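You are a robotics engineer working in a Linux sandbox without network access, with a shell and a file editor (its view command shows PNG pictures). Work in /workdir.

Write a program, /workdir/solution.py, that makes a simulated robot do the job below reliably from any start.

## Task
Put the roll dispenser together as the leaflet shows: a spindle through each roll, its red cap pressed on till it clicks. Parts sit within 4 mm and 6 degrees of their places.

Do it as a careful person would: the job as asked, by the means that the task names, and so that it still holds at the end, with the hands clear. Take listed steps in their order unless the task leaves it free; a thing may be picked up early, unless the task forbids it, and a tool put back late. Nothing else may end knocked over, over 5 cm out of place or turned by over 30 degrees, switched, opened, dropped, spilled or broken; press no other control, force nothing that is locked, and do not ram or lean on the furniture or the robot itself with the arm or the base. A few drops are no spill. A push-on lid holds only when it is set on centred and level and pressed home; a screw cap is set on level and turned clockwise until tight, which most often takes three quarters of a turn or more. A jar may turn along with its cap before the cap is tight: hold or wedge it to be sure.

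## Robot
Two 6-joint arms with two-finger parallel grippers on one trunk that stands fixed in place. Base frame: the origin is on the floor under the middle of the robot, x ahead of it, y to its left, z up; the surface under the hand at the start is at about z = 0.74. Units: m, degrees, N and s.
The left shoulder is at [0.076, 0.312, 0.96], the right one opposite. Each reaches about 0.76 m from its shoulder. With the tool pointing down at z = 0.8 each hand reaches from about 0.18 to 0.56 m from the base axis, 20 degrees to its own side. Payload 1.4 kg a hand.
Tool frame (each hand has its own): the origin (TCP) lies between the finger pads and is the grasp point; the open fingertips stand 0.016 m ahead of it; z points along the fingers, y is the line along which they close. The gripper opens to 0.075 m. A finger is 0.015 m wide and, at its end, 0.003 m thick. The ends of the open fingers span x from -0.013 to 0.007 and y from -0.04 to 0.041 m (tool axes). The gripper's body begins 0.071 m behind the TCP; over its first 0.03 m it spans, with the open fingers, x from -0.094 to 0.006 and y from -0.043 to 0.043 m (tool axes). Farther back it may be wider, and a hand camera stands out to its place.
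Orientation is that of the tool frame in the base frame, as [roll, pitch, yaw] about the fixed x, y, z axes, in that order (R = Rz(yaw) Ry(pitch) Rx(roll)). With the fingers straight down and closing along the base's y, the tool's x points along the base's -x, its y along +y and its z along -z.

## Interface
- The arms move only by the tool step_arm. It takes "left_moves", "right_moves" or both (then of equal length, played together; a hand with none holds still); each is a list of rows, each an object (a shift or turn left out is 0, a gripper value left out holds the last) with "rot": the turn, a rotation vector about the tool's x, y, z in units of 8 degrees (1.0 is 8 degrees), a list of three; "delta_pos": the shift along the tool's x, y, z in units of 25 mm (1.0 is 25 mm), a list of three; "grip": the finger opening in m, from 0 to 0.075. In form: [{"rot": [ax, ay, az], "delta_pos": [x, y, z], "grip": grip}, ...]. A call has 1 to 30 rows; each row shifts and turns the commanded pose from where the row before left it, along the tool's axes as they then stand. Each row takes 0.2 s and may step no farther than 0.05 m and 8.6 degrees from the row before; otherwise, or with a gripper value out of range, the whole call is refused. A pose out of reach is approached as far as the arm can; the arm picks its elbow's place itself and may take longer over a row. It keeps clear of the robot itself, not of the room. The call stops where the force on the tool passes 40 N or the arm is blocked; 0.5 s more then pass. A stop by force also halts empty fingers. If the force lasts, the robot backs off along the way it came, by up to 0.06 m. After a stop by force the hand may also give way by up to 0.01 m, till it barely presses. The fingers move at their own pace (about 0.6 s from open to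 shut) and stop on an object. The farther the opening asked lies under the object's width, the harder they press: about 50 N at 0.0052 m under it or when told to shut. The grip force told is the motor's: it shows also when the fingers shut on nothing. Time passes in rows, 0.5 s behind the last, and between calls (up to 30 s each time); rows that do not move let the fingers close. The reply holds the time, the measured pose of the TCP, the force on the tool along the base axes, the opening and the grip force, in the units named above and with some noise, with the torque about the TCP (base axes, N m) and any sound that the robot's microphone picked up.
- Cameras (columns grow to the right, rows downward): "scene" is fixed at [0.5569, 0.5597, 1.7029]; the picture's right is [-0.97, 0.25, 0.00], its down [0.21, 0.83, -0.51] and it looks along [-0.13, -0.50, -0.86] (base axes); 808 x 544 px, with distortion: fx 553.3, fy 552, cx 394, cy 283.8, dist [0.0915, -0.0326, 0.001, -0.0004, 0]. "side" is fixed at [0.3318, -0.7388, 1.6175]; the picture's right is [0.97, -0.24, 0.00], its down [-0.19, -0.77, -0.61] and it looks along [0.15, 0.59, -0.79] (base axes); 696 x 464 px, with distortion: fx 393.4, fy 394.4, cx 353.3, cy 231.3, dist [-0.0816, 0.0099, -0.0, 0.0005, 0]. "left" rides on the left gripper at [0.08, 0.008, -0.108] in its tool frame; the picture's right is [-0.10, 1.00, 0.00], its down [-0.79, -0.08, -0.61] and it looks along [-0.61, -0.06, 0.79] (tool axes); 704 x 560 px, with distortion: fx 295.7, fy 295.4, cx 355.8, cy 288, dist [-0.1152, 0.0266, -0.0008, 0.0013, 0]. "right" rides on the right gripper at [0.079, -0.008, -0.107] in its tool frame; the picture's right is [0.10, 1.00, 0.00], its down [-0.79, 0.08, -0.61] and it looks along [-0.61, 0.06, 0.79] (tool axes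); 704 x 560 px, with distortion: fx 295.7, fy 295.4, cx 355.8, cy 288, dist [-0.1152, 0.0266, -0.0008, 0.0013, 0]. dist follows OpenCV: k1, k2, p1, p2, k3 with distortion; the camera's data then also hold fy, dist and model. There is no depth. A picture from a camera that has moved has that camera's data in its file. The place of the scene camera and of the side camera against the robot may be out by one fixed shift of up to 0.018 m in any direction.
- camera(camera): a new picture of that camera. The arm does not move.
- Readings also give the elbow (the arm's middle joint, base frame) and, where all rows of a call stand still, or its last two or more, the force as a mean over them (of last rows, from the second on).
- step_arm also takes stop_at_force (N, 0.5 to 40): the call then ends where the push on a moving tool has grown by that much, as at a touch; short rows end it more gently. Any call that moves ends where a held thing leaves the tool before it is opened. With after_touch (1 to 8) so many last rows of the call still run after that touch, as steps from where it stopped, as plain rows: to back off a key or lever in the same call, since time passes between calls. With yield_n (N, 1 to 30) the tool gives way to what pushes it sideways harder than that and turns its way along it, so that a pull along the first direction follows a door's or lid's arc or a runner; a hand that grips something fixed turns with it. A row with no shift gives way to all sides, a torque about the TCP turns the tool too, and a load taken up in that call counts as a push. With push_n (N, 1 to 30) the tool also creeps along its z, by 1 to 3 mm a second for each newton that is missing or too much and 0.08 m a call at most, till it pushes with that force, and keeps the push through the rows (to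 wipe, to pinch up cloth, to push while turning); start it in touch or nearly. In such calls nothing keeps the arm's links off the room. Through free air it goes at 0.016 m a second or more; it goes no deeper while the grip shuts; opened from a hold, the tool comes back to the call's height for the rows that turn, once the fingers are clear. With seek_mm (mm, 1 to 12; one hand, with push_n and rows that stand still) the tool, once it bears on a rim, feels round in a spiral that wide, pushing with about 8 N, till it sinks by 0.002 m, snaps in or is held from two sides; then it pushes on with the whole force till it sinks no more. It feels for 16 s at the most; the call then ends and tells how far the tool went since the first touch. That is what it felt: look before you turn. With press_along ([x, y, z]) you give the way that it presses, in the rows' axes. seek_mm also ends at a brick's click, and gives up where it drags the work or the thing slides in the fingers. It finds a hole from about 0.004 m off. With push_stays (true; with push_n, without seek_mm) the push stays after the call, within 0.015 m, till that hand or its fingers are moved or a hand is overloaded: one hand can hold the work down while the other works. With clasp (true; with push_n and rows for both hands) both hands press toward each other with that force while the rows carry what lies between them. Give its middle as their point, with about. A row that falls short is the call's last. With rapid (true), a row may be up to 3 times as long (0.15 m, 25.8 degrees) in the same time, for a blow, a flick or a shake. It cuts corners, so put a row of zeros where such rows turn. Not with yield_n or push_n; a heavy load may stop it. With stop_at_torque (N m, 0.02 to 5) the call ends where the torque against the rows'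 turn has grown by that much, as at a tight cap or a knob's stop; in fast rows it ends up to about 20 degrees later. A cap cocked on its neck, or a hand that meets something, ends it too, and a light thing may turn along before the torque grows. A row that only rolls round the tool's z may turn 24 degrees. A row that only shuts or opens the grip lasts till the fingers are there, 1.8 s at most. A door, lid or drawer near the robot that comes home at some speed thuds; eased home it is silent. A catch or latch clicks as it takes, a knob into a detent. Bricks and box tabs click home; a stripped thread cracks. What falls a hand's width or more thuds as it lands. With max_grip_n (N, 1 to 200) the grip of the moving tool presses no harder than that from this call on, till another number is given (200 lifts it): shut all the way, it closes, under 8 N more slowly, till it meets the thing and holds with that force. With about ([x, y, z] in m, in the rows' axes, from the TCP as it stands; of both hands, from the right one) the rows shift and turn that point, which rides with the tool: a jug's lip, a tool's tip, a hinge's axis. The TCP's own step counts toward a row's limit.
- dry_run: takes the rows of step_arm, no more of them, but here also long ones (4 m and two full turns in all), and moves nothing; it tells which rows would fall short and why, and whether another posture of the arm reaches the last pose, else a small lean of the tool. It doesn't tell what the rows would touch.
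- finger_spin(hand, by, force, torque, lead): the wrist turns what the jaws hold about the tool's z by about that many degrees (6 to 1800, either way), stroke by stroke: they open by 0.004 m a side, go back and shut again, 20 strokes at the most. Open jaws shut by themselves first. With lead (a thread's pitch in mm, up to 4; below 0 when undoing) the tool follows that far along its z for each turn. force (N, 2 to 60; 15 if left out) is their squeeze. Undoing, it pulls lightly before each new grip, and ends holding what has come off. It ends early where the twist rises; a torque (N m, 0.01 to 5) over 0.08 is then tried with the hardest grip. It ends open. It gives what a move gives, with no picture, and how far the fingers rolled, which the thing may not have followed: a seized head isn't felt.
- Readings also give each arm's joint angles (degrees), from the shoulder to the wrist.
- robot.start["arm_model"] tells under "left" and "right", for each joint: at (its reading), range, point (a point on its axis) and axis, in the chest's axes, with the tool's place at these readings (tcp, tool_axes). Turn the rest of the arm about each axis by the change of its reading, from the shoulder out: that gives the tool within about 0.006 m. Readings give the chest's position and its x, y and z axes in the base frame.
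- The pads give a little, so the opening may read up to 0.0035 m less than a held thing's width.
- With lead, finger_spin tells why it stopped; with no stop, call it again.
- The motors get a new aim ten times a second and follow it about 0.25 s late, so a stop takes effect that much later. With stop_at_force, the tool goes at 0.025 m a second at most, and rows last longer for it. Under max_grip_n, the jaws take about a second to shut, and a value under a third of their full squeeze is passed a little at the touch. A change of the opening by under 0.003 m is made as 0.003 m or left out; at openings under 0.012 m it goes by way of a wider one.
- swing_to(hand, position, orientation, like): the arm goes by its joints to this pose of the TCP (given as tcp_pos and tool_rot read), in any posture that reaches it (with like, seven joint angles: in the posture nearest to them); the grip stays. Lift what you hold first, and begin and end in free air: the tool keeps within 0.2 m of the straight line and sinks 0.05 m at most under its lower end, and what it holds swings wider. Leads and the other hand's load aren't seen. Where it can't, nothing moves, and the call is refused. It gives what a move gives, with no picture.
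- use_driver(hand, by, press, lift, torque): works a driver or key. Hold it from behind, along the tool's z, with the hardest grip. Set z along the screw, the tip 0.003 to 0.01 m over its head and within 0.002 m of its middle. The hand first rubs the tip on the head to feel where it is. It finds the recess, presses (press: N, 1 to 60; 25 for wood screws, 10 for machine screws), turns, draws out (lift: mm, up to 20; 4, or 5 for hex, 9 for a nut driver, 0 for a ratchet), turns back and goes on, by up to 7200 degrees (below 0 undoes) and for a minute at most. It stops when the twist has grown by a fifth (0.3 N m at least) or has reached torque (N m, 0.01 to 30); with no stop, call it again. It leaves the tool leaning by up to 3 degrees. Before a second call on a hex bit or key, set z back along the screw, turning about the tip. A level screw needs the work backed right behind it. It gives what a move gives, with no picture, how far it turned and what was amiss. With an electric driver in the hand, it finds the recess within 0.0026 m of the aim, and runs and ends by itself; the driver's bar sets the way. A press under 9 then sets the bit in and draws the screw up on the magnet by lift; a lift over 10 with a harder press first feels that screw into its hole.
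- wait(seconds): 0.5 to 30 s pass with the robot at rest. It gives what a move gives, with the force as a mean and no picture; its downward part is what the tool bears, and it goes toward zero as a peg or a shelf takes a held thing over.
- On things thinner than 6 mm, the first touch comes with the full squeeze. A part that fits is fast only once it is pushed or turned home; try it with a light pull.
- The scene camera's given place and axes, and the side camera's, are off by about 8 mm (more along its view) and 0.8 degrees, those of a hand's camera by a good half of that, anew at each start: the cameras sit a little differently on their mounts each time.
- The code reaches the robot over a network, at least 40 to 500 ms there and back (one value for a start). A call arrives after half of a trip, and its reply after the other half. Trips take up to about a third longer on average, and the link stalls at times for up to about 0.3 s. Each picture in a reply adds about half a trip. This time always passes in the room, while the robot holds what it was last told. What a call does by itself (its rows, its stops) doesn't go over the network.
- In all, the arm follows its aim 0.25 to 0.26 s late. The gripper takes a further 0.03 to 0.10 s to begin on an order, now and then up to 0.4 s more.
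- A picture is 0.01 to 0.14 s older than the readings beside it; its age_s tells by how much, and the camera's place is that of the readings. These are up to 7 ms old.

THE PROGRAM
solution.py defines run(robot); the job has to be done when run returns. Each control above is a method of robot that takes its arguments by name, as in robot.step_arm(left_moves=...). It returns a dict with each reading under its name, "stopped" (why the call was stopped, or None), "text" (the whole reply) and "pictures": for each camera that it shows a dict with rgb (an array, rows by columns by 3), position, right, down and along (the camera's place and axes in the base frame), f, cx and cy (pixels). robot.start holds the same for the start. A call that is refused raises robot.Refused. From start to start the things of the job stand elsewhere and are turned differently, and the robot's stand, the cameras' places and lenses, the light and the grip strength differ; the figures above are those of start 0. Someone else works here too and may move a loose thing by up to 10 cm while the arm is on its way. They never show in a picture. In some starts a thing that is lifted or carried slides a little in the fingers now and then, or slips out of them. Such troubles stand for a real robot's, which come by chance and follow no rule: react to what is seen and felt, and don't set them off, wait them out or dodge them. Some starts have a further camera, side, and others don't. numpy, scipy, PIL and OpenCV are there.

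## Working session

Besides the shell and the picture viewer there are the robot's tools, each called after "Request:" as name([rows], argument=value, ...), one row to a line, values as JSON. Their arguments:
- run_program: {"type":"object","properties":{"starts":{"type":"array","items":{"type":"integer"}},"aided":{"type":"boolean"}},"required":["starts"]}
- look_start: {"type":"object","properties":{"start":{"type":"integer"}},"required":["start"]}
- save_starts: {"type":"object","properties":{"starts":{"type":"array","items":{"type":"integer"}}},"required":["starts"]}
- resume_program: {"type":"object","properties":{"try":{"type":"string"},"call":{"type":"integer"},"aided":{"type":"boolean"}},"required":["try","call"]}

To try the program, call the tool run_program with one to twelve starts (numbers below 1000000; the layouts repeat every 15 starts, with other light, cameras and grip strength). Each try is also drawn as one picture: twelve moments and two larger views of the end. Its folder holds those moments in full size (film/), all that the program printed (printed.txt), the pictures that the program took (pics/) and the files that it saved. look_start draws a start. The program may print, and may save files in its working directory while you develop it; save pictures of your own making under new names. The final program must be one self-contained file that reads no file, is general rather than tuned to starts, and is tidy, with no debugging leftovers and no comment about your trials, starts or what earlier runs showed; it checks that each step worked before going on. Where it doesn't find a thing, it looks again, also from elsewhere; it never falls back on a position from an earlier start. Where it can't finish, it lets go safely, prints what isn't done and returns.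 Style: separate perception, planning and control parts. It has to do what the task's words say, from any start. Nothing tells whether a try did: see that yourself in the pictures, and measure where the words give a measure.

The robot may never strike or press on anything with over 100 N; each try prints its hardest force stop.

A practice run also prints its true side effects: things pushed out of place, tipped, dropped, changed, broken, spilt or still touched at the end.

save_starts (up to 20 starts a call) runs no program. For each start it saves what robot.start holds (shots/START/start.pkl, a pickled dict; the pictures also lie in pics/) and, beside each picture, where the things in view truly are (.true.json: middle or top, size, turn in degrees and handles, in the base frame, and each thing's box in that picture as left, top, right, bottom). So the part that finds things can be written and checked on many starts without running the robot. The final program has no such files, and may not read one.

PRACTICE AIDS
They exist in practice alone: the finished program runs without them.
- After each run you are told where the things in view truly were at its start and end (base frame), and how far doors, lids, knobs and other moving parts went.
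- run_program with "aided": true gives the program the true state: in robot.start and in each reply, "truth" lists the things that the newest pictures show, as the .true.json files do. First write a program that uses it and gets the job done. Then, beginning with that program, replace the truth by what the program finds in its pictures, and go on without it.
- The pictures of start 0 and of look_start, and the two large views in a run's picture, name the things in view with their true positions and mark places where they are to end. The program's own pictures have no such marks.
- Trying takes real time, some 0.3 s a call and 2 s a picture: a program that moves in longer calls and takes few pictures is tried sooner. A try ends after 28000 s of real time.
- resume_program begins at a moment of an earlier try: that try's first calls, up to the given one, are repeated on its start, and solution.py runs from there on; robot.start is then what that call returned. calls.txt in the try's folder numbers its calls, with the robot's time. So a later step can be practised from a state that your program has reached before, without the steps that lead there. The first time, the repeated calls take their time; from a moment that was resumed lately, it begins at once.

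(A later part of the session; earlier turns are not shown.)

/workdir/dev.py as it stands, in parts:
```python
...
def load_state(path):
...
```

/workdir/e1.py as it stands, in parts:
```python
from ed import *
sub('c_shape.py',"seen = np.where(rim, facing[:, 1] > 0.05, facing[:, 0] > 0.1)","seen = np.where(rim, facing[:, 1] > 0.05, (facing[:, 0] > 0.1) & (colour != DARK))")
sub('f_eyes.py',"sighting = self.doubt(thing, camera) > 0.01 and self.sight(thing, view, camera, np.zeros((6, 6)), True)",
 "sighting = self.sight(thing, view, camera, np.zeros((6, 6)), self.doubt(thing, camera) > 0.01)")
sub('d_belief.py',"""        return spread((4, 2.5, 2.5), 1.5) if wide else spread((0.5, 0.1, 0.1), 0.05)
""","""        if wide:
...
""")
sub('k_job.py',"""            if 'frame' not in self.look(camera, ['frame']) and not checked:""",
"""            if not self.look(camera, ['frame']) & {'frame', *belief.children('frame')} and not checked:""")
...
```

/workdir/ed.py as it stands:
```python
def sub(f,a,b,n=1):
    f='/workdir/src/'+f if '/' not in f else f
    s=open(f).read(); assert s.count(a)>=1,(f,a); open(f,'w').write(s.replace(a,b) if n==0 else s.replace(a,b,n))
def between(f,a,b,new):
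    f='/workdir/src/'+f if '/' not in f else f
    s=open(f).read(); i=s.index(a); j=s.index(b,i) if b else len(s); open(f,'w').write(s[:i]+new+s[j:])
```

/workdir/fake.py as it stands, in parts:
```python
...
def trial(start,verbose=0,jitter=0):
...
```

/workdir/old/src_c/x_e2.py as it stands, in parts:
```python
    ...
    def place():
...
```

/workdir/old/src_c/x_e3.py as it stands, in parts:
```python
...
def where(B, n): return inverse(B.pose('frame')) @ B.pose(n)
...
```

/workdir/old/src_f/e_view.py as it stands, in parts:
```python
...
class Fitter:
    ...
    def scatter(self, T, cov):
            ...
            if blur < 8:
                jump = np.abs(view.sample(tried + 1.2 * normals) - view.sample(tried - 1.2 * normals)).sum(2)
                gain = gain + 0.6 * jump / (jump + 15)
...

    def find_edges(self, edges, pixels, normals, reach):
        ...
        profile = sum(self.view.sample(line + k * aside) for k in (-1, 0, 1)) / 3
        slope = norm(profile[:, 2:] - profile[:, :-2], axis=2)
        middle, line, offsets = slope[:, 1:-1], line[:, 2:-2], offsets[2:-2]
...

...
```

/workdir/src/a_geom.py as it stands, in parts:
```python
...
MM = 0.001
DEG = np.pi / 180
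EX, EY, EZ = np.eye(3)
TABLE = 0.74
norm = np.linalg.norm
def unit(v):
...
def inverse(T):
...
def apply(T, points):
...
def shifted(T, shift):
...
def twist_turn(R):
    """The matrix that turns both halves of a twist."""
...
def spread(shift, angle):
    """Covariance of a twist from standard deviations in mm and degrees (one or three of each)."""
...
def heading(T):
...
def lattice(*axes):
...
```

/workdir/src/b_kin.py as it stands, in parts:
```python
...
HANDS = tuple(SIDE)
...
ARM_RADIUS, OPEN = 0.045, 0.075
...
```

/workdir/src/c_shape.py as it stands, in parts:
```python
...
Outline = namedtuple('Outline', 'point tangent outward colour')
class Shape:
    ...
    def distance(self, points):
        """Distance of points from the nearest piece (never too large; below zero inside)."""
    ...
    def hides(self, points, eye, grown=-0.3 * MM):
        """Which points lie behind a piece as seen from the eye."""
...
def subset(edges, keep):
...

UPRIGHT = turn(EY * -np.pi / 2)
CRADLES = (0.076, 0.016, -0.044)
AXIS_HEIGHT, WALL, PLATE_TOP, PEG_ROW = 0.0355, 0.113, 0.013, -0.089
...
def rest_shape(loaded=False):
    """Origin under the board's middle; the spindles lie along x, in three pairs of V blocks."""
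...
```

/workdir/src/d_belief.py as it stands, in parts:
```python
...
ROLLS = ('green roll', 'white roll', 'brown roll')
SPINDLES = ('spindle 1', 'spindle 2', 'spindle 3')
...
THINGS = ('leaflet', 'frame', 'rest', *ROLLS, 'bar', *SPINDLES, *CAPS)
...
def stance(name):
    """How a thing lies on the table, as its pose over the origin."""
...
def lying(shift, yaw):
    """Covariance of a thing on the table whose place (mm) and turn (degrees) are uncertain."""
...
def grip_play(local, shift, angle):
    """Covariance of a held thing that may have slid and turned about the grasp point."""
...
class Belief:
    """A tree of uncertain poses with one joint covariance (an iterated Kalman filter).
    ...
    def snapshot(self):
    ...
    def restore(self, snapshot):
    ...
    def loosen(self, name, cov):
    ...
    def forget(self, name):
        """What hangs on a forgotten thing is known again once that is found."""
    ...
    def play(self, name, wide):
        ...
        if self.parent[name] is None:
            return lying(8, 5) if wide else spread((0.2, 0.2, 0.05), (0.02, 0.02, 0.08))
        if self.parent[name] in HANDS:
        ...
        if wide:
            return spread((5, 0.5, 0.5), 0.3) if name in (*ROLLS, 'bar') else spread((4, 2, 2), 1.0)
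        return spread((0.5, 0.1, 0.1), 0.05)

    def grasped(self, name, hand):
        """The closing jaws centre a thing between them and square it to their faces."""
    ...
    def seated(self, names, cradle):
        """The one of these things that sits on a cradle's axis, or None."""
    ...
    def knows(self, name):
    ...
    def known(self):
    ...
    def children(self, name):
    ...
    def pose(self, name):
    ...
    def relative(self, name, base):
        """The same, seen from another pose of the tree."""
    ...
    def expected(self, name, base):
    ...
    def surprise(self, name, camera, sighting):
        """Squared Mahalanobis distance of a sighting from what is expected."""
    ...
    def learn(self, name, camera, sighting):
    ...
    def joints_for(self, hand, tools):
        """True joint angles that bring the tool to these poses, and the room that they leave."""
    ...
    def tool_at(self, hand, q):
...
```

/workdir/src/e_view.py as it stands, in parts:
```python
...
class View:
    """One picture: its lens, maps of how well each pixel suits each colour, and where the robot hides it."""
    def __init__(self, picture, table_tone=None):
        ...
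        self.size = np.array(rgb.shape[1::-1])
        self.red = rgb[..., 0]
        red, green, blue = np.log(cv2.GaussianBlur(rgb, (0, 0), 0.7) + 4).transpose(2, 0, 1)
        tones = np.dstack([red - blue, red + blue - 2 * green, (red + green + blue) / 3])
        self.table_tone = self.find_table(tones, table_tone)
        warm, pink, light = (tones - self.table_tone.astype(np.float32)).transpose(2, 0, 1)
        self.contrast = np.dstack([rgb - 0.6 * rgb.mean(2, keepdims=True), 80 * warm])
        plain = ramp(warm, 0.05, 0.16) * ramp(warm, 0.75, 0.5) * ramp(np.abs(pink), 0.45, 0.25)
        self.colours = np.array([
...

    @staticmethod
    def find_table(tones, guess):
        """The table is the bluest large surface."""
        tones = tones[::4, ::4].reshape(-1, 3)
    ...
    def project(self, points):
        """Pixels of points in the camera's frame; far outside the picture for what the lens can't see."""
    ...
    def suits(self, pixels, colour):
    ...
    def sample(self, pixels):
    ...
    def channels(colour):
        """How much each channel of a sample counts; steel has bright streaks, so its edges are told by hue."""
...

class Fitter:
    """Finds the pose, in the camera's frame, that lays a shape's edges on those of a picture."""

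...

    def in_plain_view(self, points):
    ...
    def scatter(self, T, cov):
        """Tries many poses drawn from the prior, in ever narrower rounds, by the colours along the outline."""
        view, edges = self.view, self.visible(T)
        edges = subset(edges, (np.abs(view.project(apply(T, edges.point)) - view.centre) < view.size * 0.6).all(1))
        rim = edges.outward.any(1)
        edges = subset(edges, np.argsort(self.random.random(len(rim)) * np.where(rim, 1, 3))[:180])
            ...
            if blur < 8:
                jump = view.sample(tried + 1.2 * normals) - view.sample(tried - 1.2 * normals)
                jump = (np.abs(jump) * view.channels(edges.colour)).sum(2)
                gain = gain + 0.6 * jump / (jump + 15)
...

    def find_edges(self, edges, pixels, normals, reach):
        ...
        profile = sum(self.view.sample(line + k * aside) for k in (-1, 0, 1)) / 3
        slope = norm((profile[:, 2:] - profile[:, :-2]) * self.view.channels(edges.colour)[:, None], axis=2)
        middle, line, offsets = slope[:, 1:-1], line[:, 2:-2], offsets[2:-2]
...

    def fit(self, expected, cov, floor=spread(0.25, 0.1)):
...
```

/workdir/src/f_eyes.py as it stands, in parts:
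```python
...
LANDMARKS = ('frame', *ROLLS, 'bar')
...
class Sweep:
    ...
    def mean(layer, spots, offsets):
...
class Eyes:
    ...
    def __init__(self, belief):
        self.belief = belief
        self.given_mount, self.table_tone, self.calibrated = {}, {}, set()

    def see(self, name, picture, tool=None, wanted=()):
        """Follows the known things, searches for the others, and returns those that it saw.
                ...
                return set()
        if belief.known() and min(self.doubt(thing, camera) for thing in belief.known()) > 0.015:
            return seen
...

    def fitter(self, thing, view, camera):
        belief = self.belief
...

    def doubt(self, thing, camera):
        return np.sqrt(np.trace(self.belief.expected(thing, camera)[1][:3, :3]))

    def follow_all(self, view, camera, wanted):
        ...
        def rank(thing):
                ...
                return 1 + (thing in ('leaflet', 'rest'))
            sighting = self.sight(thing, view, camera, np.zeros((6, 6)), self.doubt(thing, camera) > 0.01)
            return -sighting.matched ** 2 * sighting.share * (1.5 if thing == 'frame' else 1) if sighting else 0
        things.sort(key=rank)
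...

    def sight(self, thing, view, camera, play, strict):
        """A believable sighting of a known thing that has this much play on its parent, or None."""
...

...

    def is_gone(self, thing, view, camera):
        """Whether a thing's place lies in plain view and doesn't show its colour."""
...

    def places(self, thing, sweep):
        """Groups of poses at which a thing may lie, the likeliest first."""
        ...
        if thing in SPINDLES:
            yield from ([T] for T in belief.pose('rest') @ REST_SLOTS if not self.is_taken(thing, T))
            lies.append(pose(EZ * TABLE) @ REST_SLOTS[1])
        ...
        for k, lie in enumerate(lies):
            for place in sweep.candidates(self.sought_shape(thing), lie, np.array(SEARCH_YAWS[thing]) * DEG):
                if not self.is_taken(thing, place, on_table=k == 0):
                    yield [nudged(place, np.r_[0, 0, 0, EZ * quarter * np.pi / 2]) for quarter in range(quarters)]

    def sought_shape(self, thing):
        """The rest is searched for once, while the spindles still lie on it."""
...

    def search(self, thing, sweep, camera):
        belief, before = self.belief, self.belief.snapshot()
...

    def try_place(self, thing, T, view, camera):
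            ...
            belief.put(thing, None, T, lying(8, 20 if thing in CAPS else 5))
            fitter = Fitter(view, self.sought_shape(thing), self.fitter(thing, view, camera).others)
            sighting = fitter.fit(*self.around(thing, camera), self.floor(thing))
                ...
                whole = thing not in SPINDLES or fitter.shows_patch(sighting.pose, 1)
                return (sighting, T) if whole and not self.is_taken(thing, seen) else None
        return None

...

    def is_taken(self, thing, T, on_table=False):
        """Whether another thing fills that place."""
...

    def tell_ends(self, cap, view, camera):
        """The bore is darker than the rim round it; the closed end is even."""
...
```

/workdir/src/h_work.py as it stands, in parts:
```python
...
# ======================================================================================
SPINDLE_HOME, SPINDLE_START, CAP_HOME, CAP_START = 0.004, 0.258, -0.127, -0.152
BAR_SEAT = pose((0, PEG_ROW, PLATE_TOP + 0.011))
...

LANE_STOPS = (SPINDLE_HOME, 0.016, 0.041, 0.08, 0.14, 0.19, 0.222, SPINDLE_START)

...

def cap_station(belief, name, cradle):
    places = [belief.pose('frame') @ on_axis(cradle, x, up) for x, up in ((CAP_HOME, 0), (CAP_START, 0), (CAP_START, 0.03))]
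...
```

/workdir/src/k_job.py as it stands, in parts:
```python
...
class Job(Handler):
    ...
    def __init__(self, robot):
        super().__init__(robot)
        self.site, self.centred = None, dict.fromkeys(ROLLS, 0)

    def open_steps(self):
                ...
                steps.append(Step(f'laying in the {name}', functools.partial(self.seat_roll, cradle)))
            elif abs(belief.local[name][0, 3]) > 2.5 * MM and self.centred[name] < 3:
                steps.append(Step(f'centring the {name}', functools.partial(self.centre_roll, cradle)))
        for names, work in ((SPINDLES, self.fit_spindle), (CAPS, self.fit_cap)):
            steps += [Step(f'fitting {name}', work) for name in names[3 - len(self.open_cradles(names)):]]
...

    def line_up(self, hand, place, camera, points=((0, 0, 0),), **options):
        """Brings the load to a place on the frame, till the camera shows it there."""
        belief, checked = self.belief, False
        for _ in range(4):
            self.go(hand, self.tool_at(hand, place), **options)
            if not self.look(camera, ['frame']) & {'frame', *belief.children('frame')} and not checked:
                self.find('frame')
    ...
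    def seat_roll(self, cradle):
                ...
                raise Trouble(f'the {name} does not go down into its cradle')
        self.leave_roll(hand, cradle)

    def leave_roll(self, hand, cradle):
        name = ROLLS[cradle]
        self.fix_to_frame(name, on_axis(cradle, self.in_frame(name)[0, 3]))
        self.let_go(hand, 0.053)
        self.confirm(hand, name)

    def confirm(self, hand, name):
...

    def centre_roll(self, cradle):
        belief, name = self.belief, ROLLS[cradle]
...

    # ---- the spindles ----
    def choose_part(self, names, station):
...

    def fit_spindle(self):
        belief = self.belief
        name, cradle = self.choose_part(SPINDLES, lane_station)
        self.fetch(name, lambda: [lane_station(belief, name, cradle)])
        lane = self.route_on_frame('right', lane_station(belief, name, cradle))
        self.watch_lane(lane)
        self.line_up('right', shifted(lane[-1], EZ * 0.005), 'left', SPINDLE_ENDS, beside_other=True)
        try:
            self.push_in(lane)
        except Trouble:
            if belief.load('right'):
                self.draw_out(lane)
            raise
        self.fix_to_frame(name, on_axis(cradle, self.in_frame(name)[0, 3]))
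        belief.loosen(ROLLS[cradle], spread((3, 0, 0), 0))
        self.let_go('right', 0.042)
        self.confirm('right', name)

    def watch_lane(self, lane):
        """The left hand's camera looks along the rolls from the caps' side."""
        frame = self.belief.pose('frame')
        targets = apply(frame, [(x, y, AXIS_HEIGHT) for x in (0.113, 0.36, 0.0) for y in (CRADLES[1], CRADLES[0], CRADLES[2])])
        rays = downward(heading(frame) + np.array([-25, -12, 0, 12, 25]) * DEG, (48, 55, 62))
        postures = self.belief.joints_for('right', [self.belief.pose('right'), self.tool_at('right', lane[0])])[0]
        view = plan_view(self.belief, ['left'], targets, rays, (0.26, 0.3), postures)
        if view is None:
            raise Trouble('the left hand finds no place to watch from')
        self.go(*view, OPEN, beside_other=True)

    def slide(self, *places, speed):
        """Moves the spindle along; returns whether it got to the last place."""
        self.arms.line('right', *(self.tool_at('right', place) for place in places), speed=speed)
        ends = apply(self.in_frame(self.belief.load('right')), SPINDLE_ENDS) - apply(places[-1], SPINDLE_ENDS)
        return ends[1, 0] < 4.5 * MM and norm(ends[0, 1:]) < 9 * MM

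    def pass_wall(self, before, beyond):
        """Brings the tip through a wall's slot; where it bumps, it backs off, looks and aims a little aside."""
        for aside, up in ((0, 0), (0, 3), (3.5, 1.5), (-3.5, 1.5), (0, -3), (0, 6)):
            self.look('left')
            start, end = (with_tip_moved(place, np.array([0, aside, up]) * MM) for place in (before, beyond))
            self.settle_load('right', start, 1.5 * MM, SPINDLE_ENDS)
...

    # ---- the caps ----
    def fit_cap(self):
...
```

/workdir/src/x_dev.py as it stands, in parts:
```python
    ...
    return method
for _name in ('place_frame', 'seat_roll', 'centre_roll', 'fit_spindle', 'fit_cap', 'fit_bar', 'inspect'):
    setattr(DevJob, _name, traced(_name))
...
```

View /workdir/v/a.png

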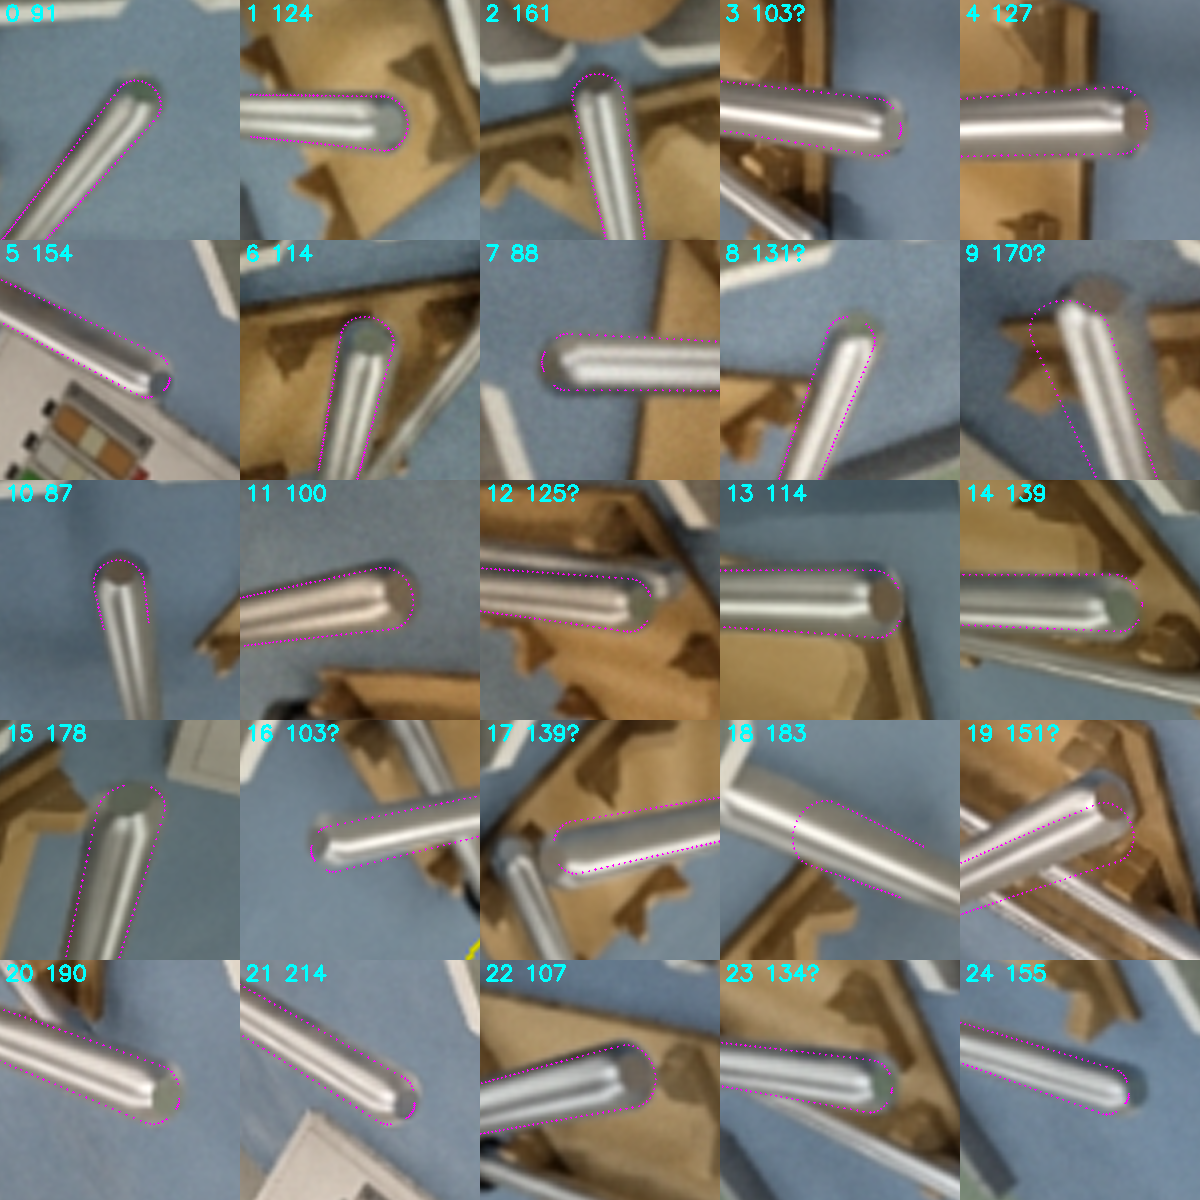

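```bash
cd /workdir && cat > t22.py <<'E'
# spindle fits only, with the rest of the picture followed first (cached)
from dev import *
if not os.path.exists('sp.pkl'):
    S=pickle.load(open('seq.pkl','rb')); out=[]
    for n,(d,s,L) in enumerate(S):
        B,E=load_state(f'{d}/pre{s[0]}.pkl'); name=B.load('right')
        k,(call,kw,r)=L[0]; p=r['pictures'][kw['camera']]
        keep=B.parent.pop(name); E.search=lambda *a: False; E.see('left',p); B.parent[name]=keep; del E.search
        t=min([t for t in r['truth'] if t['name']=='spindle'],key=lambda t:norm(t['centre']-B.pose(name)[:3,3]))
        out.append(({k:v for k,v in B.__dict__.items() if k!='shapes'},{k:v for k,v in E.__dict__.items() if k!='belief'},p,name,t['tilt']))
    pickle.dump(out,open('sp.pkl','wb'))
B=Belief(); E=Eyes(B); rows={}
VAR={'lum':[1,1,1,0],'mix':[.6,.6,.6,.6],'mix2':[.3,.3,.3,.8]}
for n,(b,e,p,name,tilt) in enumerate(pickle.load(open('sp.pkl','rb'))):
    line='%2d tilt%d '%(n,tilt)
    B.__dict__.update(b); E.__dict__.update(e); v=View(p,E.table_tone['left']); E.cover_robot(v,'camera left'); snap=B.snapshot()
    for key,w in VAR.items():
        View.channels=staticmethod(lambda colour: np.where(colour[:, None] == STEEL, np.float32(w), np.float32([1, 1, 1, 0])))
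        B.restore(snap); B.loosen(name,grip_play(B.local[name],(2,0.3,2),(0.3,4,1.0))); T0=B.relative(name,'frame')[0]
        s=E.fitter(name,v,'camera left').fit(*B.expected(name,'camera left')); su=B.surprise(name,'camera left',s); B.learn(name,'camera left',s); T1=B.relative(name,'frame')[0]
        line+=' | %.2f s%2.0f %s t%.0f'%(s.matched,su,' '.join('%5.1f'%x for x in (apply(T1,SPINDLE_ENDS)-apply(T0,SPINDLE_ENDS))[0]/MM),90+np.arcsin(B.pose(name)[2,0])/DEG)
    print(line)
E
python3 t22.py
```

```text
 0 tilt90  | 0.92 s 2   0.5  -2.7   1.2 t90 | 0.92 s 2   0.4  -2.1   0.7 t90 | 0.85 s 1   0.4  -0.6   0.2 t90
 1 tilt91  | 0.95 s 2  -0.1  -2.0  -0.2 t91 | 0.92 s 2  -0.1  -2.0  -0.4 t91 | 0.75 s 3  -0.5  -3.3  -0.5 t91
 2 tilt95  | 0.92 s 3   0.5   1.2 -16.0 t95 | 0.80 s 4   0.5   1.4 -15.8 t95 | 0.71 s 4   0.4   0.8 -14.7 t95
 3 tilt92  | 0.54 s 1  -0.4  -0.3  -1.4 t92 | 0.52 s 1  -0.3  -0.3  -1.4 t92 | 0.48 s 2  -0.6   0.3  -0.9 t92
 4 tilt92  | 0.70 s 4   0.3   7.8  -3.6 t93 | 0.62 s 4   0.3   7.6  -3.5 t92 | 0.60 s 4   0.2   7.3  -3.4 t92
 5 tilt92  | 0.92 s 1   0.5   0.5   1.4 t92 | 0.92 s 1   0.5   0.5   1.4 t92 | 0.94 s 0  -0.3  -0.3   1.7 t92
 6 tilt90  | 0.88 s 5  -1.5   1.8  -2.4 t89 | 0.88 s 6  -1.8   1.8  -2.7 t89 | 0.79 s 9  -2.0   1.9  -2.6 t89
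 7 tilt96  | 0.80 s 4   0.4  -5.4 -12.9 t96 | 0.83 s 1   0.9  -2.2 -11.8 t96 | 0.83 s 3  -0.2  -3.8 -11.1 t96
 8 tilt92  | 0.58 s 3  -0.3   1.9  -0.5 t92 | 0.58 s 3  -0.0   1.9  -0.4 t92 | 0.59 s 6  -1.1   1.8   0.4 t91
 9 tilt92  | 0.59 s 1   0.1   1.6  -6.3 t92 | 0.56 s 1   0.2   1.8  -6.0 t92 | 0.52 s 2   0.1   2.3  -5.3 t92
10 tilt90  | 1.00 s 2   0.1   0.7   0.2 t90 | 0.96 s 3   0.3   0.4   1.0 t90 | 1.00 s 3   0.2  -0.2   1.5 t90
11 tilt90  | 0.91 s 2   0.3   1.4  -1.2 t90 | 0.87 s 2   0.5   1.4  -1.2 t90 | 0.78 s 1  -0.3   2.1   1.3 t90
12 tilt90  | 0.62 s 1   0.5   3.1 -15.2 t94 | 0.62 s 2   0.6   3.2 -14.7 t93 | 0.56 s 2   0.6   3.5 -14.7 t93
13 tilt90  | 0.89 s 2   0.1   2.5  -1.9 t90 | 0.83 s 1   0.0   2.4  -1.6 t90 | 0.72 s 3   0.1   2.1  -1.4 t90
14 tilt92  | 0.88 s 1   0.4  -0.2  -2.2 t92 | 0.83 s 0   0.2  -0.1  -2.3 t92 | 0.91 s 1  -0.4  -0.2  -2.4 t92
15 tilt92  | 0.90 s 0   0.1  -1.7  -0.7 t92 | 0.89 s 0   0.1  -1.6  -0.7 t92 | 0.75 s 1  -0.2  -1.7  -0.7 t92
16 tilt92  | 0.86 s 2   1.7   1.3  -4.0 t92 | 0.86 s 2   1.6   1.4  -3.9 t92 | 0.73 s 2  -0.2   3.2  -2.9 t92
17 tilt92  | 0.93 s 1  -0.2  -3.4  -1.7 t92 | 0.88 s 2  -0.5  -5.1  -3.4 t92 | 0.76 s 1  -0.9  -5.0  -3.2 t92
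18 tilt96  | 0.92 s 3   0.7  10.9  -7.8 t92 | 0.89 s 4   0.7  11.0  -7.2 t92 | 0.85 s 4   0.7  11.4  -4.2 t92
19 tilt94  | 0.46 s 2   0.0  -5.0  -4.9 t95 | 0.51 s 1   0.2  -4.9  -5.3 t95 | 0.51 s 1   0.4  -4.7  -5.5 t95
20 tilt94  | 0.87 s 1   1.0   0.3  -2.2 t94 | 0.86 s 1   0.9   0.2  -2.2 t94 | 0.81 s 1   0.3   0.8  -0.2 t93
21 tilt92  | 0.97 s 0   0.5  -0.9  -1.6 t92 | 0.94 s 0   0.4  -0.9  -1.6 t92 | 0.92 s 0  -0.1  -1.2  -1.4 t92
22 tilt92  | 0.70 s 3   0.8  -1.9  -3.1 t92 | 0.76 s 2   0.7  -1.9  -3.1 t92 | 0.70 s 2   0.2  -1.1  -3.2 t92
23 tilt91  | 0.81 s 1  -0.1  -0.2  -2.2 t92 | 0.79 s 1  -0.2   0.7  -3.1 t92 | 0.66 s 1  -0.3   1.3  -3.5 t92
24 tilt92  | 0.87 s 3   1.0  -2.6  -3.2 t92 | 0.81 s 2   1.1  -2.6  -3.2 t92 | 0.73 s 6  -1.0  -2.9  -1.3 t90
```

```bash
cd /workdir && python3 - <<'E'
from ed import *
# back to plain contrast
sub('e_view.py',"""        self.contrast = np.dstack([rgb - 0.6 * rgb.mean(2, keepdims=True), 80 * warm])
""","")
sub('e_view.py',"""        self.red = rgb[..., 0]
""","""        self.red = rgb[..., 0]
        self.contrast = rgb - 0.6 * rgb.mean(2, keepdims=True)
""")
between('e_view.py',"\n    @staticmethod\n    def channels(colour):","class Fitter","\n\n")
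sub('e_view.py',"""jump = view.sample(tried + 1.2 * normals) - view.sample(tried - 1.2 * normals)
                jump = (np.abs(jump) * view.channels(edges.colour)).sum(2)""","jump = np.abs(view.sample(tried + 1.2 * normals) - view.sample(tried - 1.2 * normals)).sum(2)")
sub('e_view.py',"slope = norm((profile[:, 2:] - profile[:, :-2]) * self.view.channels(edges.colour)[:, None], axis=2)","slope = norm(profile[:, 2:] - profile[:, :-2], axis=2)")
sub('e_view.py','''"""Tries many poses drawn from the prior, in ever narrower rounds, by the colours along the outline."""''',
'''"""Tries many poses drawn from the prior, in ever narrower rounds, by the colours along the outline.

        Points that alone pin down some way of moving, as at the end of a long thing, weigh the more.
        """''')

# assembly
sub('c_shape.py','''UPRIGHT = turn''','''class Assembly:
    """A shape with the parts that sit on it, given as (shape, pose)."""

    def __init__(self, base, parts):
        self.parts, self.patches, self.corners = [(base, np.eye(4)), *parts], base.patches, base.corners

    def outline(self, eye):
        outlines = []
        for part in self.parts:
            shape, T = part
            point, tangent, outward, colour = shape.outline(apply(inverse(T), eye))
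            edges = Outline(apply(T, point), tangent @ T[:3, :3].T, outward @ T[:3, :3].T, colour)
            for other, back in [(other[0], inverse(other[1])) for other in self.parts if other is not part]:
                edges = subset(edges, ~other.hides(apply(back, edges.point), apply(back, eye), 0.0))
            outlines.append(edges)
        return Outline(*map(np.concatenate, zip(*outlines)))


UPRIGHT = turn''')

# belief
sub('d_belief.py',"""            return lying(8, 5) if wide else""","""            return lying(12 if name == 'frame' else 8, 5) if wide else""")
sub('d_belief.py',"""            return spread((5, 0.5, 0.5), 0.3) if name in (*ROLLS, 'bar') else spread((4, 2, 2), 1.0)""",
"""            return spread((5, 0.5, 0.5), 0.3) if name in (*ROLLS, 'bar') else spread((8, 2, 2), 1.0)""")

# eyes
sub('f_eyes.py',"""        self.given_mount, self.table_tone, self.calibrated = {}, {}, set()
""","""        self.given_mount, self.table_tone, self.calibrated = {}, {}, set()
        self.absences = dict.fromkeys(THINGS, 0)
""")
sub('f_eyes.py',"""        if belief.known() and min(self.doubt""","""        self.note_absences(view, camera, seen)
        if belief.known() and min(self.doubt""")
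between('f_eyes.py',"    def fitter(self, thing, view, camera):","    def doubt(",'''    def fitter(self, thing, view, camera, shape=None):
        """Given a shape for the thing with all that it bears, that hides nothing of it."""
        belief = self.belief
        to_camera = inverse(belief.pose(camera))
        others = [name for name in belief.known() if name != thing and not (shape and belief.parent[name] == thing)]
        return Fitter(view, shape or belief.shapes[thing], [(belief.shapes[name], to_camera @ belief.pose(name)) for name in others])

    def whole_shape(self, thing):
        """The frame moves with the parts on it; the rest is searched for once, while the spindles lie on it."""
        belief = self.belief
        parts = [(belief.shapes[name], belief.local[name]) for name in belief.children(thing)]
        return rest_shape(True) if thing == 'rest' else Assembly(belief.shapes[thing], parts)

''')
sub('f_eyes.py',"""            sighting = self.sight(thing, view, camera, np.zeros((6, 6)), self.doubt(thing, camera) > 0.01)
""","""            sighting = self.sight(thing, view, camera, False)
""")
between('f_eyes.py',"    def sight(self, thing","    @staticmethod\n    def believable",'''    def sight(self, thing, view, camera, may_have_moved):
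        """A believable sighting of a known thing near its place, or None."""
        belief = self.belief
        expected, cov = belief.expected(thing, camera)
        axes = twist_turn((inverse(belief.pose(camera)) @ belief.pose(belief.parent[thing]))[:3, :3])
        fitter = self.fitter(thing, view, camera, self.whole_shape(thing) if may_have_moved and thing == 'frame' else None)
        sighting = fitter.fit(expected, cov + axes @ belief.play(thing, may_have_moved) @ axes.T, self.floor(thing))
        strict = may_have_moved or belief.parent[thing] not in HANDS and self.doubt(thing, camera) > 0.01
        return sighting if self.believable(sighting, strict) else None

    def follow(self, thing, view, camera, may_have_moved):
        """Returns whether it saw the thing; a poor match at the old place yields to a good one nearby."""
        belief = self.belief
        sighting = self.sight(thing, view, camera, may_have_moved)
        if sighting is None:
            return False
        if not may_have_moved and belief.parent[thing] is None and thing in LANDMARKS and sighting.matched < 0.72:
            rival = self.sight(thing, view, camera, True)
            if rival and rival.matched > sighting.matched + 0.1 and norm((rival.pose - sighting.pose)[:3, 3]) > 0.004:
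                return False
        play = belief.play(thing, may_have_moved)
        belief.loosen(thing, play)
        if belief.surprise(thing, camera, sighting) > 22:
            belief.loosen(thing, -play)
            return False
        belief.learn(thing, camera, sighting)
        return True

''')
between('f_eyes.py',"    def is_gone(self","    def places(",'''    def note_absences(self, view, camera, seen):
        """Forgets a thing whose place shows empty; a part on the frame only after several such pictures."""
        belief = self.belief
        for thing in belief.known():
            parent = belief.parent.get(thing)
            if thing in seen:
                self.absences[thing] = 0
            elif belief.knows(thing) and thing != 'rest' and (parent in (None, 'rest') or parent in seen):
                self.absences[thing] += self.is_gone(thing, view, camera)
                if self.absences[thing] > (2 if parent == 'frame' else 0):
                    self.absences[thing] = 0
                    belief.forget(thing)

    def is_gone(self, thing, view, camera):
        """Whether a thing's place lies in plain view and shows neither its colour nor its edges."""
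        fitter, (expected, cov) = self.fitter(thing, view, camera), self.belief.expected(thing, camera)
        deviation = np.sqrt(np.diag(cov)[:3])
        points, colour = fitter.shape.patches[0]
        points = apply(expected, points)
        plain = fitter.in_plain_view(points)
        if norm(deviation) > 0.02 or plain.mean() < 0.5:
            return False
        shifts = lattice((-2, -1, 0, 1, 2), (-2, -1, 0, 1, 2), [0]) * deviation
        if view.suits(view.project(points[plain] + shifts[:, None]), colour).mean(1).max() > 0.45:
            return False
        sighting = fitter.fit(expected, cov)
        return sighting is not None and sighting.matched < 0.7

''')
sub('f_eyes.py',"sweep.candidates(self.sought_shape(thing),","sweep.candidates(self.whole_shape(thing),")
between('f_eyes.py',"    def sought_shape(self","    def search(","")
sub('f_eyes.py',"fitter = Fitter(view, self.sought_shape(thing), self.fitter(thing, view, camera).others)","fitter = self.fitter(thing, view, camera, self.whole_shape(thing))")
between('f_eyes.py',"    def is_taken(self","    def tell_ends(",'''    def is_taken(self, thing, T, on_table=True):
        """Whether another thing fills that place or, for a thing that is to lie on the table, the room under it."""
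        belief = self.belief
        points = apply(T, belief.shapes[thing].patches[0][0])
        levels = [points] + [points * (1, 1, 0) + EZ * (TABLE + 0.004)] * on_table
        others = [name for name in belief.known() if thing not in (name, belief.parent[name]) and (on_table or name != 'rest')]
        return any((belief.shapes[name].distance(apply(inverse(belief.pose(name)), level)) < 0.006).mean() > 0.4
                   for name in others for level in levels)

''')
sub('f_eyes.py',"if not self.is_taken(thing, T))","if not self.is_taken(thing, T, False))")
sub('f_eyes.py',"if not self.is_taken(thing, place, on_table=k == 0):","if not self.is_taken(thing, place, k == 0):")
sub('f_eyes.py',"not self.is_taken(thing, seen) else None","not self.is_taken(thing, seen, T[2, 3] < stance(thing)[2, 3] + 0.005) else None")

# lane
between('h_work.py',"LANE_STOPS = ","def cap_station",'''# A spindle's way, from home back to where it sets out: its x, and how far its tip rides above the axis.
# The tip enters the near slot high, sinks to its bottom to meet the roll's core, and rises for the far slot.
LANE_STOPS = np.array([(4, 0.5), (13, 4), (22, 5.5), (41, 5.5), (110, 3), (170, 1), (213, -1),
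                       (227, -2), (239, -2.5), (239, 8.5), (258, 8.5)]) * MM
Lane = namedtuple('Lane', 'home past_far_slot in_far_slot before_far_slot deep midway entered at_core sunk in_slot start raised')


def lane_station(belief, name, cradle):
    """The poses of that way; the knob rides high where it has to."""
    frame, rows, costs = belief.pose('frame'), [], []
    space = Space(belief, 'right', (name, 'frame', *ROLLS))
    for rise in (0, 1, 2):
        knob_ups = np.interp(LANE_STOPS[:, 0], (0.01, 0.04, 0.16), (0.001, 0.002 + 0.002 * rise, 0.002 + 0.007 * rise))
        row = [frame @ spindle_pose(cradle, x, knob_up, tip_up) for (x, tip_up), knob_up in zip(LANE_STOPS, knob_ups)]
        rows.append(row + [shifted(row[-1], EZ * 0.035)])
        costs.append(0.3 * rise + narrowness(space.gaps(row, thing_skin(belief.shapes[name])).min()))
    return round_station(rows, costs, 0.042, (name,), 30)


''')

# job
sub('k_job.py',"self.site, self.centred = None, dict.fromkeys(ROLLS, 0)","self.site, self.adjusted = None, dict.fromkeys(ROLLS + SPINDLES, 0)")
sub('k_job.py',"""            elif abs(belief.local[name][0, 3]) > 2.5 * MM and self.centred[name] < 3:
                steps.append(Step(f'centring the {name}', functools.partial(self.centre_roll, cradle)))
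""","""            elif abs(belief.local[name][0, 3]) > 2.5 * MM and self.adjusted[name] < 3:
                steps.append(Step(f'centring the {name}', functools.partial(self.adjust, name, cradle, 0.0)))
            spindle = belief.seated(SPINDLES, cradle)
            if spindle and belief.local[spindle][0, 3] > SPINDLE_HOME + 3 * MM and self.adjusted[spindle] < 3:
                steps.append(Step(f'pushing {spindle} home', functools.partial(self.adjust, spindle, cradle, SPINDLE_STOP)))
""")
sub('h_work.py',"SPINDLE_HOME, SPINDLE_START, CAP_HOME, CAP_START = 0.004, 0.258, -0.127, -0.152","SPINDLE_STOP, SPINDLE_HOME, SPINDLE_START, CAP_HOME, CAP_START = 0.002, 0.004, 0.258, -0.127, -0.152")
sub('k_job.py','''    def line_up(self, hand, place, camera, points=((0, 0, 0),), **options):
        """Brings the load to a place on the frame, till the camera shows it there."""
        belief, checked = self.belief, False
        for _ in range(4):
            self.go(hand, self.tool_at(hand, place), **options)
''','''    def line_up(self, hand, place, camera, points, sag=0.0):
        """Brings the load, which may sag in the fingers by some degrees, to a place on the frame by sight."""
        belief, checked = self.belief, False
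        for _ in range(4):
            self.go(hand, self.tool_at(hand, place), beside_other=camera != hand)
            load = belief.load(hand)
            belief.loosen(load, grip_play(belief.local[load], np.array([0.5, 0.1, 0.5]) * sag, np.array([0.1, 1, 0.25]) * sag))
''')
sub('k_job.py',"""        self.leave_roll(hand, cradle)

    def leave_roll(self, hand, cradle):
        name = ROLLS[cradle]
        self.fix_to_frame(name, on_axis(cradle, self.in_frame(name)[0, 3]))
        self.let_go(hand, 0.053)
        self.confirm(hand, name)
""","""        self.leave(hand, name, cradle)

    def leave(self, hand, name, cradle):
        \"\"\"Lets go of a roll or a spindle that lies in its cradle.\"\"\"
        x = self.in_frame(name)[0, 3]
        self.fix_to_frame(name, on_axis(cradle, x if name in ROLLS else max(x, SPINDLE_STOP)))
        self.let_go(hand, 0.053 if name in ROLLS else 0.042)
        self.confirm(hand, name)
""")
between('k_job.py',"    def centre_roll(self","    # ---- the spindles",'''    def adjust(self, name, cradle, x):
        """Moves a roll or a spindle along its cradle."""
        belief = self.belief
        self.adjusted[name] += 1
        hand = self.take(name, *FITTING[name], lambda: [])
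        if hand:
            way = belief.pose('frame')[:3, 0] * (x - belief.local[name][0, 3])
            belief.grasped(name, hand)
            tool = shifted(belief.pose(hand), way + EZ * 0.5 * MM)
            self.arms.line(hand, tool, speed=0.02)
            self.arms.settle(hand, tool, 1 * MM if name in ROLLS else 2 * MM)
            self.leave(hand, name, cradle)

''')
between('k_job.py',"    def fit_spindle(self):","    # ---- the caps",'''    def fit_spindle(self):
        belief = self.belief
        name, cradle = self.choose_part(SPINDLES, lane_station)
        self.fetch(name, lambda: [lane_station(belief, name, cradle)])
        for aside in (0, 15, -15, 0):
            lane, through = Lane(*self.route_on_frame('right', lane_station(belief, name, cradle))), False
            self.watch_tip(lane, aside, (48, 55, 62))
            self.line_up('right', lane.raised, 'left', SPINDLE_ENDS, sag=4)
            self.watch_tip(lane, 0, (12, 24))
            self.line_up('right', lane.raised, 'left', SPINDLE_ENDS)
            try:
                through = self.enter(lane) and self.push_home(lane)
            finally:
                if not through and belief.load('right'):
                    self.draw_out(lane)
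            if through:
                belief.loosen(ROLLS[cradle], spread((3, 0, 0), 0))
                return self.leave('right', name, cradle)
        raise Trouble('the spindle does not go through its roll')

    def watch_tip(self, lane, aside, tilts):
        """The left hand's camera looks from the caps' side: a slanting view shows the tip's height, a steep one the rest."""
        belief, frame = self.belief, self.belief.pose('frame')
        targets = apply(frame, [*apply(lane.raised, SPINDLE_ENDS), *lattice((0, WALL), CRADLES, [AXIS_HEIGHT])])
        tools = [belief.pose('right'), self.tool_at('right', lane.raised), self.tool_at('right', lane.home)]
        for azimuths, more in (((-10, 0, 10), ()), ((-36, -18, 0, 18, 36), (36, 44))):
            rays = downward(heading(frame) + (aside + np.array(azimuths)) * DEG, tilts + more)
            view = plan_view(belief, ['left'], targets, rays, (0.22, 0.26, 0.3), belief.joints_for('right', tools)[0])
            if view:
                return self.go(*view, OPEN, beside_other=True)
        raise Trouble('the left hand finds no place to watch from')

    def slide(self, place, speed=0.025):
        """Moves the spindle; returns whether it got there. Where its tip bumps, the hand lags and nods."""
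        self.arms.line('right', self.tool_at('right', place), speed=speed)
        tip, knob = apply(self.in_frame(self.belief.load('right')), SPINDLE_ENDS) - apply(place, SPINDLE_ENDS)
        return knob[0] < 4.5 * MM and abs(tip[1]) < 8 * MM and tip[2] > -8 * MM

    def enter(self, lane):
        """Returns whether the tip went through the near wall and along the roll's core."""
        self.slide(lane.start, 0.05)
        self.settle_load('right', lane.start, 1.5 * MM, SPINDLE_ENDS)
        return (all(map(self.slide, (lane.in_slot, lane.sunk, lane.at_core, lane.entered)))
                and all(self.slide(place, 0.06) for place in (lane.midway, lane.deep, lane.before_far_slot)))

    def push_home(self, lane):
        """Returns whether the tip found the far slot; where it bumps, it backs off and aims a little aside."""
        for aside, up in ((0, 0), (0, 4), (3.5, 2), (-3.5, 2), (0, 8), (0, -4)):
            before, *steps = (with_tip_moved(place, np.array([0, aside, up]) * MM) for place in lane[3:0:-1])
            self.settle_load('right', before, 2 * MM, SPINDLE_ENDS)
            if all(map(self.slide, steps)):
                self.slide(shifted(lane.home, EX * (SPINDLE_STOP - SPINDLE_HOME - 0.002)))
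                return True
            self.arms.line('right', self.tool_at('right', lane.before_far_slot), speed=0.04, ease=True)
            self.look('left')
        return False

    def draw_out(self, lane):
        x = self.in_frame(self.belief.load('right'))[0, 3]
        places = [place for place in lane[:-2] if place[0, 3] > x] + [lane.start, lane.raised]
        self.arms.line('right', *(self.tool_at('right', place) for place in places), speed=0.06, ease=True)

''')
sub('x_dev.py',"'centre_roll'","'adjust'")
E
grep -n "line_up\|leave_roll\|centred" src/*.py; time ./fall.sh
```

```text
src/k_job.py:129:    def line_up(self, hand, place, camera, points, sag=0.0):
src/k_job.py:215:        self.line_up(hand, above, hand, ((-0.1, 0, 0), (0.1, 0, 0)))
src/k_job.py:276:            self.line_up('right', lane.raised, 'left', SPINDLE_ENDS, sag=4)
src/k_job.py:278:            self.line_up('right', lane.raised, 'left', SPINDLE_ENDS)
src/k_job.py:409:        self.line_up(hand, above, hand, BAR_HOLES)
      1 == 0: t 486 calls 244 pics 51 compute 21 (worst 11.6) real~23 min frame [395.  40.] -84 takes 15 {('fit_spindle', 'right', 'left'): -6.8}
      1 == 2: t 460 calls 231 pics 48 compute 18 (worst 10.4) real~22 min frame [365.  40.] -84 takes 14 {('fit_spindle', 'right', 'left'): -6.2, ('fit_bar', 'bar', 'frame'): -0.9}
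      1 == 4: t 515 calls 256 pics 54 compute 24 (worst 11.1) real~24 min frame [ 455. -160.] -96 takes 16 {('fit_spindle', 'right', 'left'): -5.6}
      1 == 6: t 483 calls 239 pics 51 compute 19 (worst 8.6) real~23 min frame [365. 240.] -72 takes 15 {('fit_spindle', 'right', 'left'): -6.6, ('fit_bar', 'bar', 'frame'): -0.9}
      1 == 8: t 561 calls 278 pics 59 compute 30 (worst 12.6) real~26 min frame [425. 340.] -108 takes 18 
      1 == 10: t 562 calls 277 pics 60 compute 19 (worst 7.3) real~27 min frame [365. 340.] -96 takes 18 
      1 == 12: t 452 calls 230 pics 48 compute 15 (worst 7.6) real~22 min frame [380.  60.] -72 takes 14 {('fit_spindle', 'right', 'left'): -6.7}
      1 == 1: t 524 calls 264 pics 57 compute 19 (worst 7.6) real~25 min frame [440. 300.] -108 takes 17 
      1 == 3: t 505 calls 249 pics 53 compute 21 (worst 8.1) real~24 min frame [350. 120.] -84 takes 15 {('fit_spindle', 'right', 'left'): -6.4, ('fit_bar', 'bar', 'frame'): -0.9}
      1 == 5: t 521 calls 254 pics 53 compute 32 (worst 19.3) real~25 min frame [ 350. -180.] -78 takes 16 {('fit_spindle', 'right', 'left'): -7.0}
      1 == 7: t 481 calls 242 pics 51 compute 19 (worst 8.6) real~23 min frame [410. 100.] -66 takes 15 
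      1 == 9: t 469 calls 240 pics 51 compute 18 (worst 8.6) real~23 min frame [380. 100.] -102 takes 15 
      1 == 11: t 534 calls 264 pics 57 compute 26 (worst 13.0) real~25 min frame [ 365. -220.] -114 takes 17 {('fit_spindle', 'right', 'left'): -9.5, ('shift', 'right', 'table'): -0.2}
      1 == 13: t 449 calls 230 pics 48 compute 12 (worst 6.0) real~22 min frame [425. 100.] -78 takes 14 {('fit_spindle', 'right', 'left'): -6.7, ('fit_bar', 'bar', 'frame'): -0.1}
      1 == 14: t 573 calls 283 pics 60 compute 21 (worst 9.5) real~27 min frame [ 470. -140.] -96 takes 18 {('fit_spindle', 'right', 'left'): -9.8, ('fit_bar', 'bar', 'frame'): -0.7}
real	3m49.615s
user	5m58.885s
sys	0m22.259s
```

```bash
cd /workdir && python3 - <<'E'
from ed import *
sub('k_job.py',"""        tools = [belief.pose('right'), self.tool_at('right', lane.raised), self.tool_at('right', lane.home)]
""","""        tools = [self.tool_at('right', place) for place in (lane.home, lane.before_far_slot, lane.deep, lane.midway, lane.raised)]
        tools += [backed(tools[0], HOVER), belief.pose('right')]
""")
E
cat > t23.py <<'E'
import sys; sys.argv=['x']
exec(open('fake.py').read())
pv=plan_view
def plan_view(belief,hands,targets,rays,distances,postures=()):
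    r=pv(belief,hands,targets,rays,distances,postures)
    if len(postures):
        if r:
            C=r[1]@belief.local['camera left']; F=inverse(belief.pose('frame')); d=F[:3,:3]@(targets[0]-C[:3,3])
            print('  view tilt %.0f az %.0f dist %.0f tcp'%(np.arccos(-unit(d)[2])/DEG,np.arctan2(d[1],d[0])/DEG,norm(d)/MM),((F@r[1])[:3,3]/MM).round(),'fingers',(F@r[1])[:3,2],'room %.0f'%(belief.joints_for('left',r[1])[1]/DEG))
        else: print('  none')
    return r
for s in map(int,os.environ['S'].split()): trial(s)
E
S="0 11 8" python3 t23.py > f0.txt & S="14 5 1" python3 t23.py > f1.txt; wait; cat f0.txt f1.txt
```

```text
  view tilt 48 az 10 dist 300 tcp [-27.   4. 201.] fingers [ 0.33  0.15 -0.93] room 30
  view tilt 24 az -0 dist 260 tcp [ 47.   9. 195.] fingers [ 0.47 -0.18 -0.86] room 20
  view tilt 48 az 10 dist 300 tcp [-43.  55. 182.] fingers [ 0.36 -0.01 -0.93] room 20
  view tilt 24 az -0 dist 300 tcp [ 16.  58. 225.] fingers [ 0.52 -0.14 -0.84] room 17
  view tilt 55 az 10 dist 300 tcp [-16.  82. 176.] fingers [ 0.81 -0.27 -0.52] room 12
  view tilt 24 az -0 dist 300 tcp [  5. 101. 220.] fingers [ 0.56 -0.08 -0.82] room 16
The dispenser is put together.
== 0: t 481 calls 243 pics 51 compute 22 (worst 12.0) real~23 min frame [395.  40.] -84 takes 15 
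  view tilt 62 az 10 dist 300 tcp [-29. -25. 159.] fingers [ 0.56  0.05 -0.82] room 15
  none
  view tilt 44 az 36 dist 260 tcp [ 69. -32. 166.] fingers [ 0.48  0.58 -0.66] room 11
  view tilt 62 az 10 dist 260 tcp [ -7. -73. 118.] fingers [ 0.54  0.21 -0.82] room 14
  none
  view tilt 44 az 18 dist 300 tcp [ 35. -72. 218.] fingers [ 0.56  0.38 -0.74] room 23
  view tilt 48 az 10 dist 300 tcp [  7. -95. 192.] fingers [ 0.6   0.51 -0.61] room 11
  none
  view tilt 44 az -0 dist 300 tcp [ 21. -95. 226.] fingers [ 0.62  0.17 -0.77] room 23
The dispenser is put together.
== 11: t 536 calls 265 pics 57 compute 27 (worst 13.2) real~25 min frame [ 365. -220.] -114 takes 17 {('shift', 'right', 'table'): -0.2}
  view tilt 55 az 0 dist 300 tcp [-66. -76. 133.] fingers [ 0.55  0.35 -0.76] room 14
  view tilt 24 az 10 dist 300 tcp [ 13. -90. 221.] fingers [ 0.53  0.18 -0.83] room 6
  view tilt 48 az 10 dist 260 tcp [  4. -46. 142.] fingers [ 0.78  0.28 -0.56] room 9
  view tilt 24 az 10 dist 300 tcp [ 13. -30. 221.] fingers [ 0.53  0.18 -0.83] room 7
  view tilt 55 az -0 dist 300 tcp [-70.  68. 127.] fingers [ 0.63  0.44 -0.64] room 17
  view tilt 24 az 0 dist 260 tcp [ 21. 130. 194.] fingers [ 0.59  0.39 -0.7 ] room 14
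The dispenser is put together.
== 8: t 548 calls 276 pics 59 compute 27 (worst 11.8) real~26 min frame [425. 340.] -108 takes 18 
  view tilt 48 az 10 dist 260 tcp [  -1. -125.  145.] fingers [ 0.33  0.24 -0.91] room 17
  none
  view tilt 36 az 36 dist 300 tcp [  -3. -153.  188.] fingers [ 0.05  0.55 -0.83] room 11
  view tilt 48 az 10 dist 260 tcp [ -1. -65. 145.] fingers [ 0.33  0.24 -0.91] room 12
  none
  view tilt 44 az 18 dist 300 tcp [-16. -86. 179.] fingers [ 0.24  0.31 -0.92] room 16
  view tilt 62 az 10 dist 300 tcp [-16.  -6. 170.] fingers [ 0.81  0.34 -0.48] room 20
  none
  view tilt 44 az 18 dist 300 tcp [ 26. -16. 209.] fingers [ 0.59  0.39 -0.71] room 16
The dispenser is put together.
== 14: t 569 calls 283 pics 60 compute 23 (worst 9.4) real~27 min frame [ 470. -140.] -96 takes 18 {('fit_bar', 'bar', 'frame'): -0.7}
  view tilt 62 az -0 dist 300 tcp [-46.  29. 157.] fingers [ 0.56  0.05 -0.82] room 24
  view tilt 24 az 0 dist 300 tcp [ 77.  22. 263.] fingers [ 0.78 -0.09 -0.62] room 8
  view tilt 62 az -0 dist 300 tcp [-35.  73. 159.] fingers [ 0.87 -0.19 -0.45] room 30
  none
  view tilt 44 az -0 dist 300 tcp [-14.  70. 193.] fingers [ 0.73 -0.18 -0.66] room 21
  view tilt 55 az 10 dist 300 tcp [-69.  78. 133.] fingers [ 0.59 -0.24 -0.77] room 22
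  view tilt 24 az 10 dist 300 tcp [ 54. 136. 257.] fingers [ 0.77  0.14 -0.62] room 7
The dispenser is put together.
== 5: t 511 calls 254 pics 53 compute 29 (worst 16.8) real~24 min frame [ 350. -180.] -78 takes 16 
  view tilt 48 az 10 dist 260 tcp [   4. -106.  141.] fingers [ 0.78  0.28 -0.55] room 14
  view tilt 24 az 10 dist 300 tcp [ 12. -90. 221.] fingers [ 0.53  0.18 -0.83] room 10
  view tilt 48 az 10 dist 260 tcp [  4. -46. 141.] fingers [ 0.78  0.28 -0.55] room 15
  view tilt 24 az 10 dist 300 tcp [ 12. -30. 221.] fingers [ 0.53  0.18 -0.83] room 12
  view tilt 48 az 10 dist 300 tcp [-58.  91. 162.] fingers [ 0.7   0.55 -0.45] room 19
  view tilt 24 az 10 dist 300 tcp [ 12.  30. 221.] fingers [ 0.53  0.18 -0.83] room 10
The dispenser is put together.
== 1: t 523 calls 264 pics 57 compute 19 (worst 6.8) real~25 min frame [440. 300.] -108 takes 17 
```

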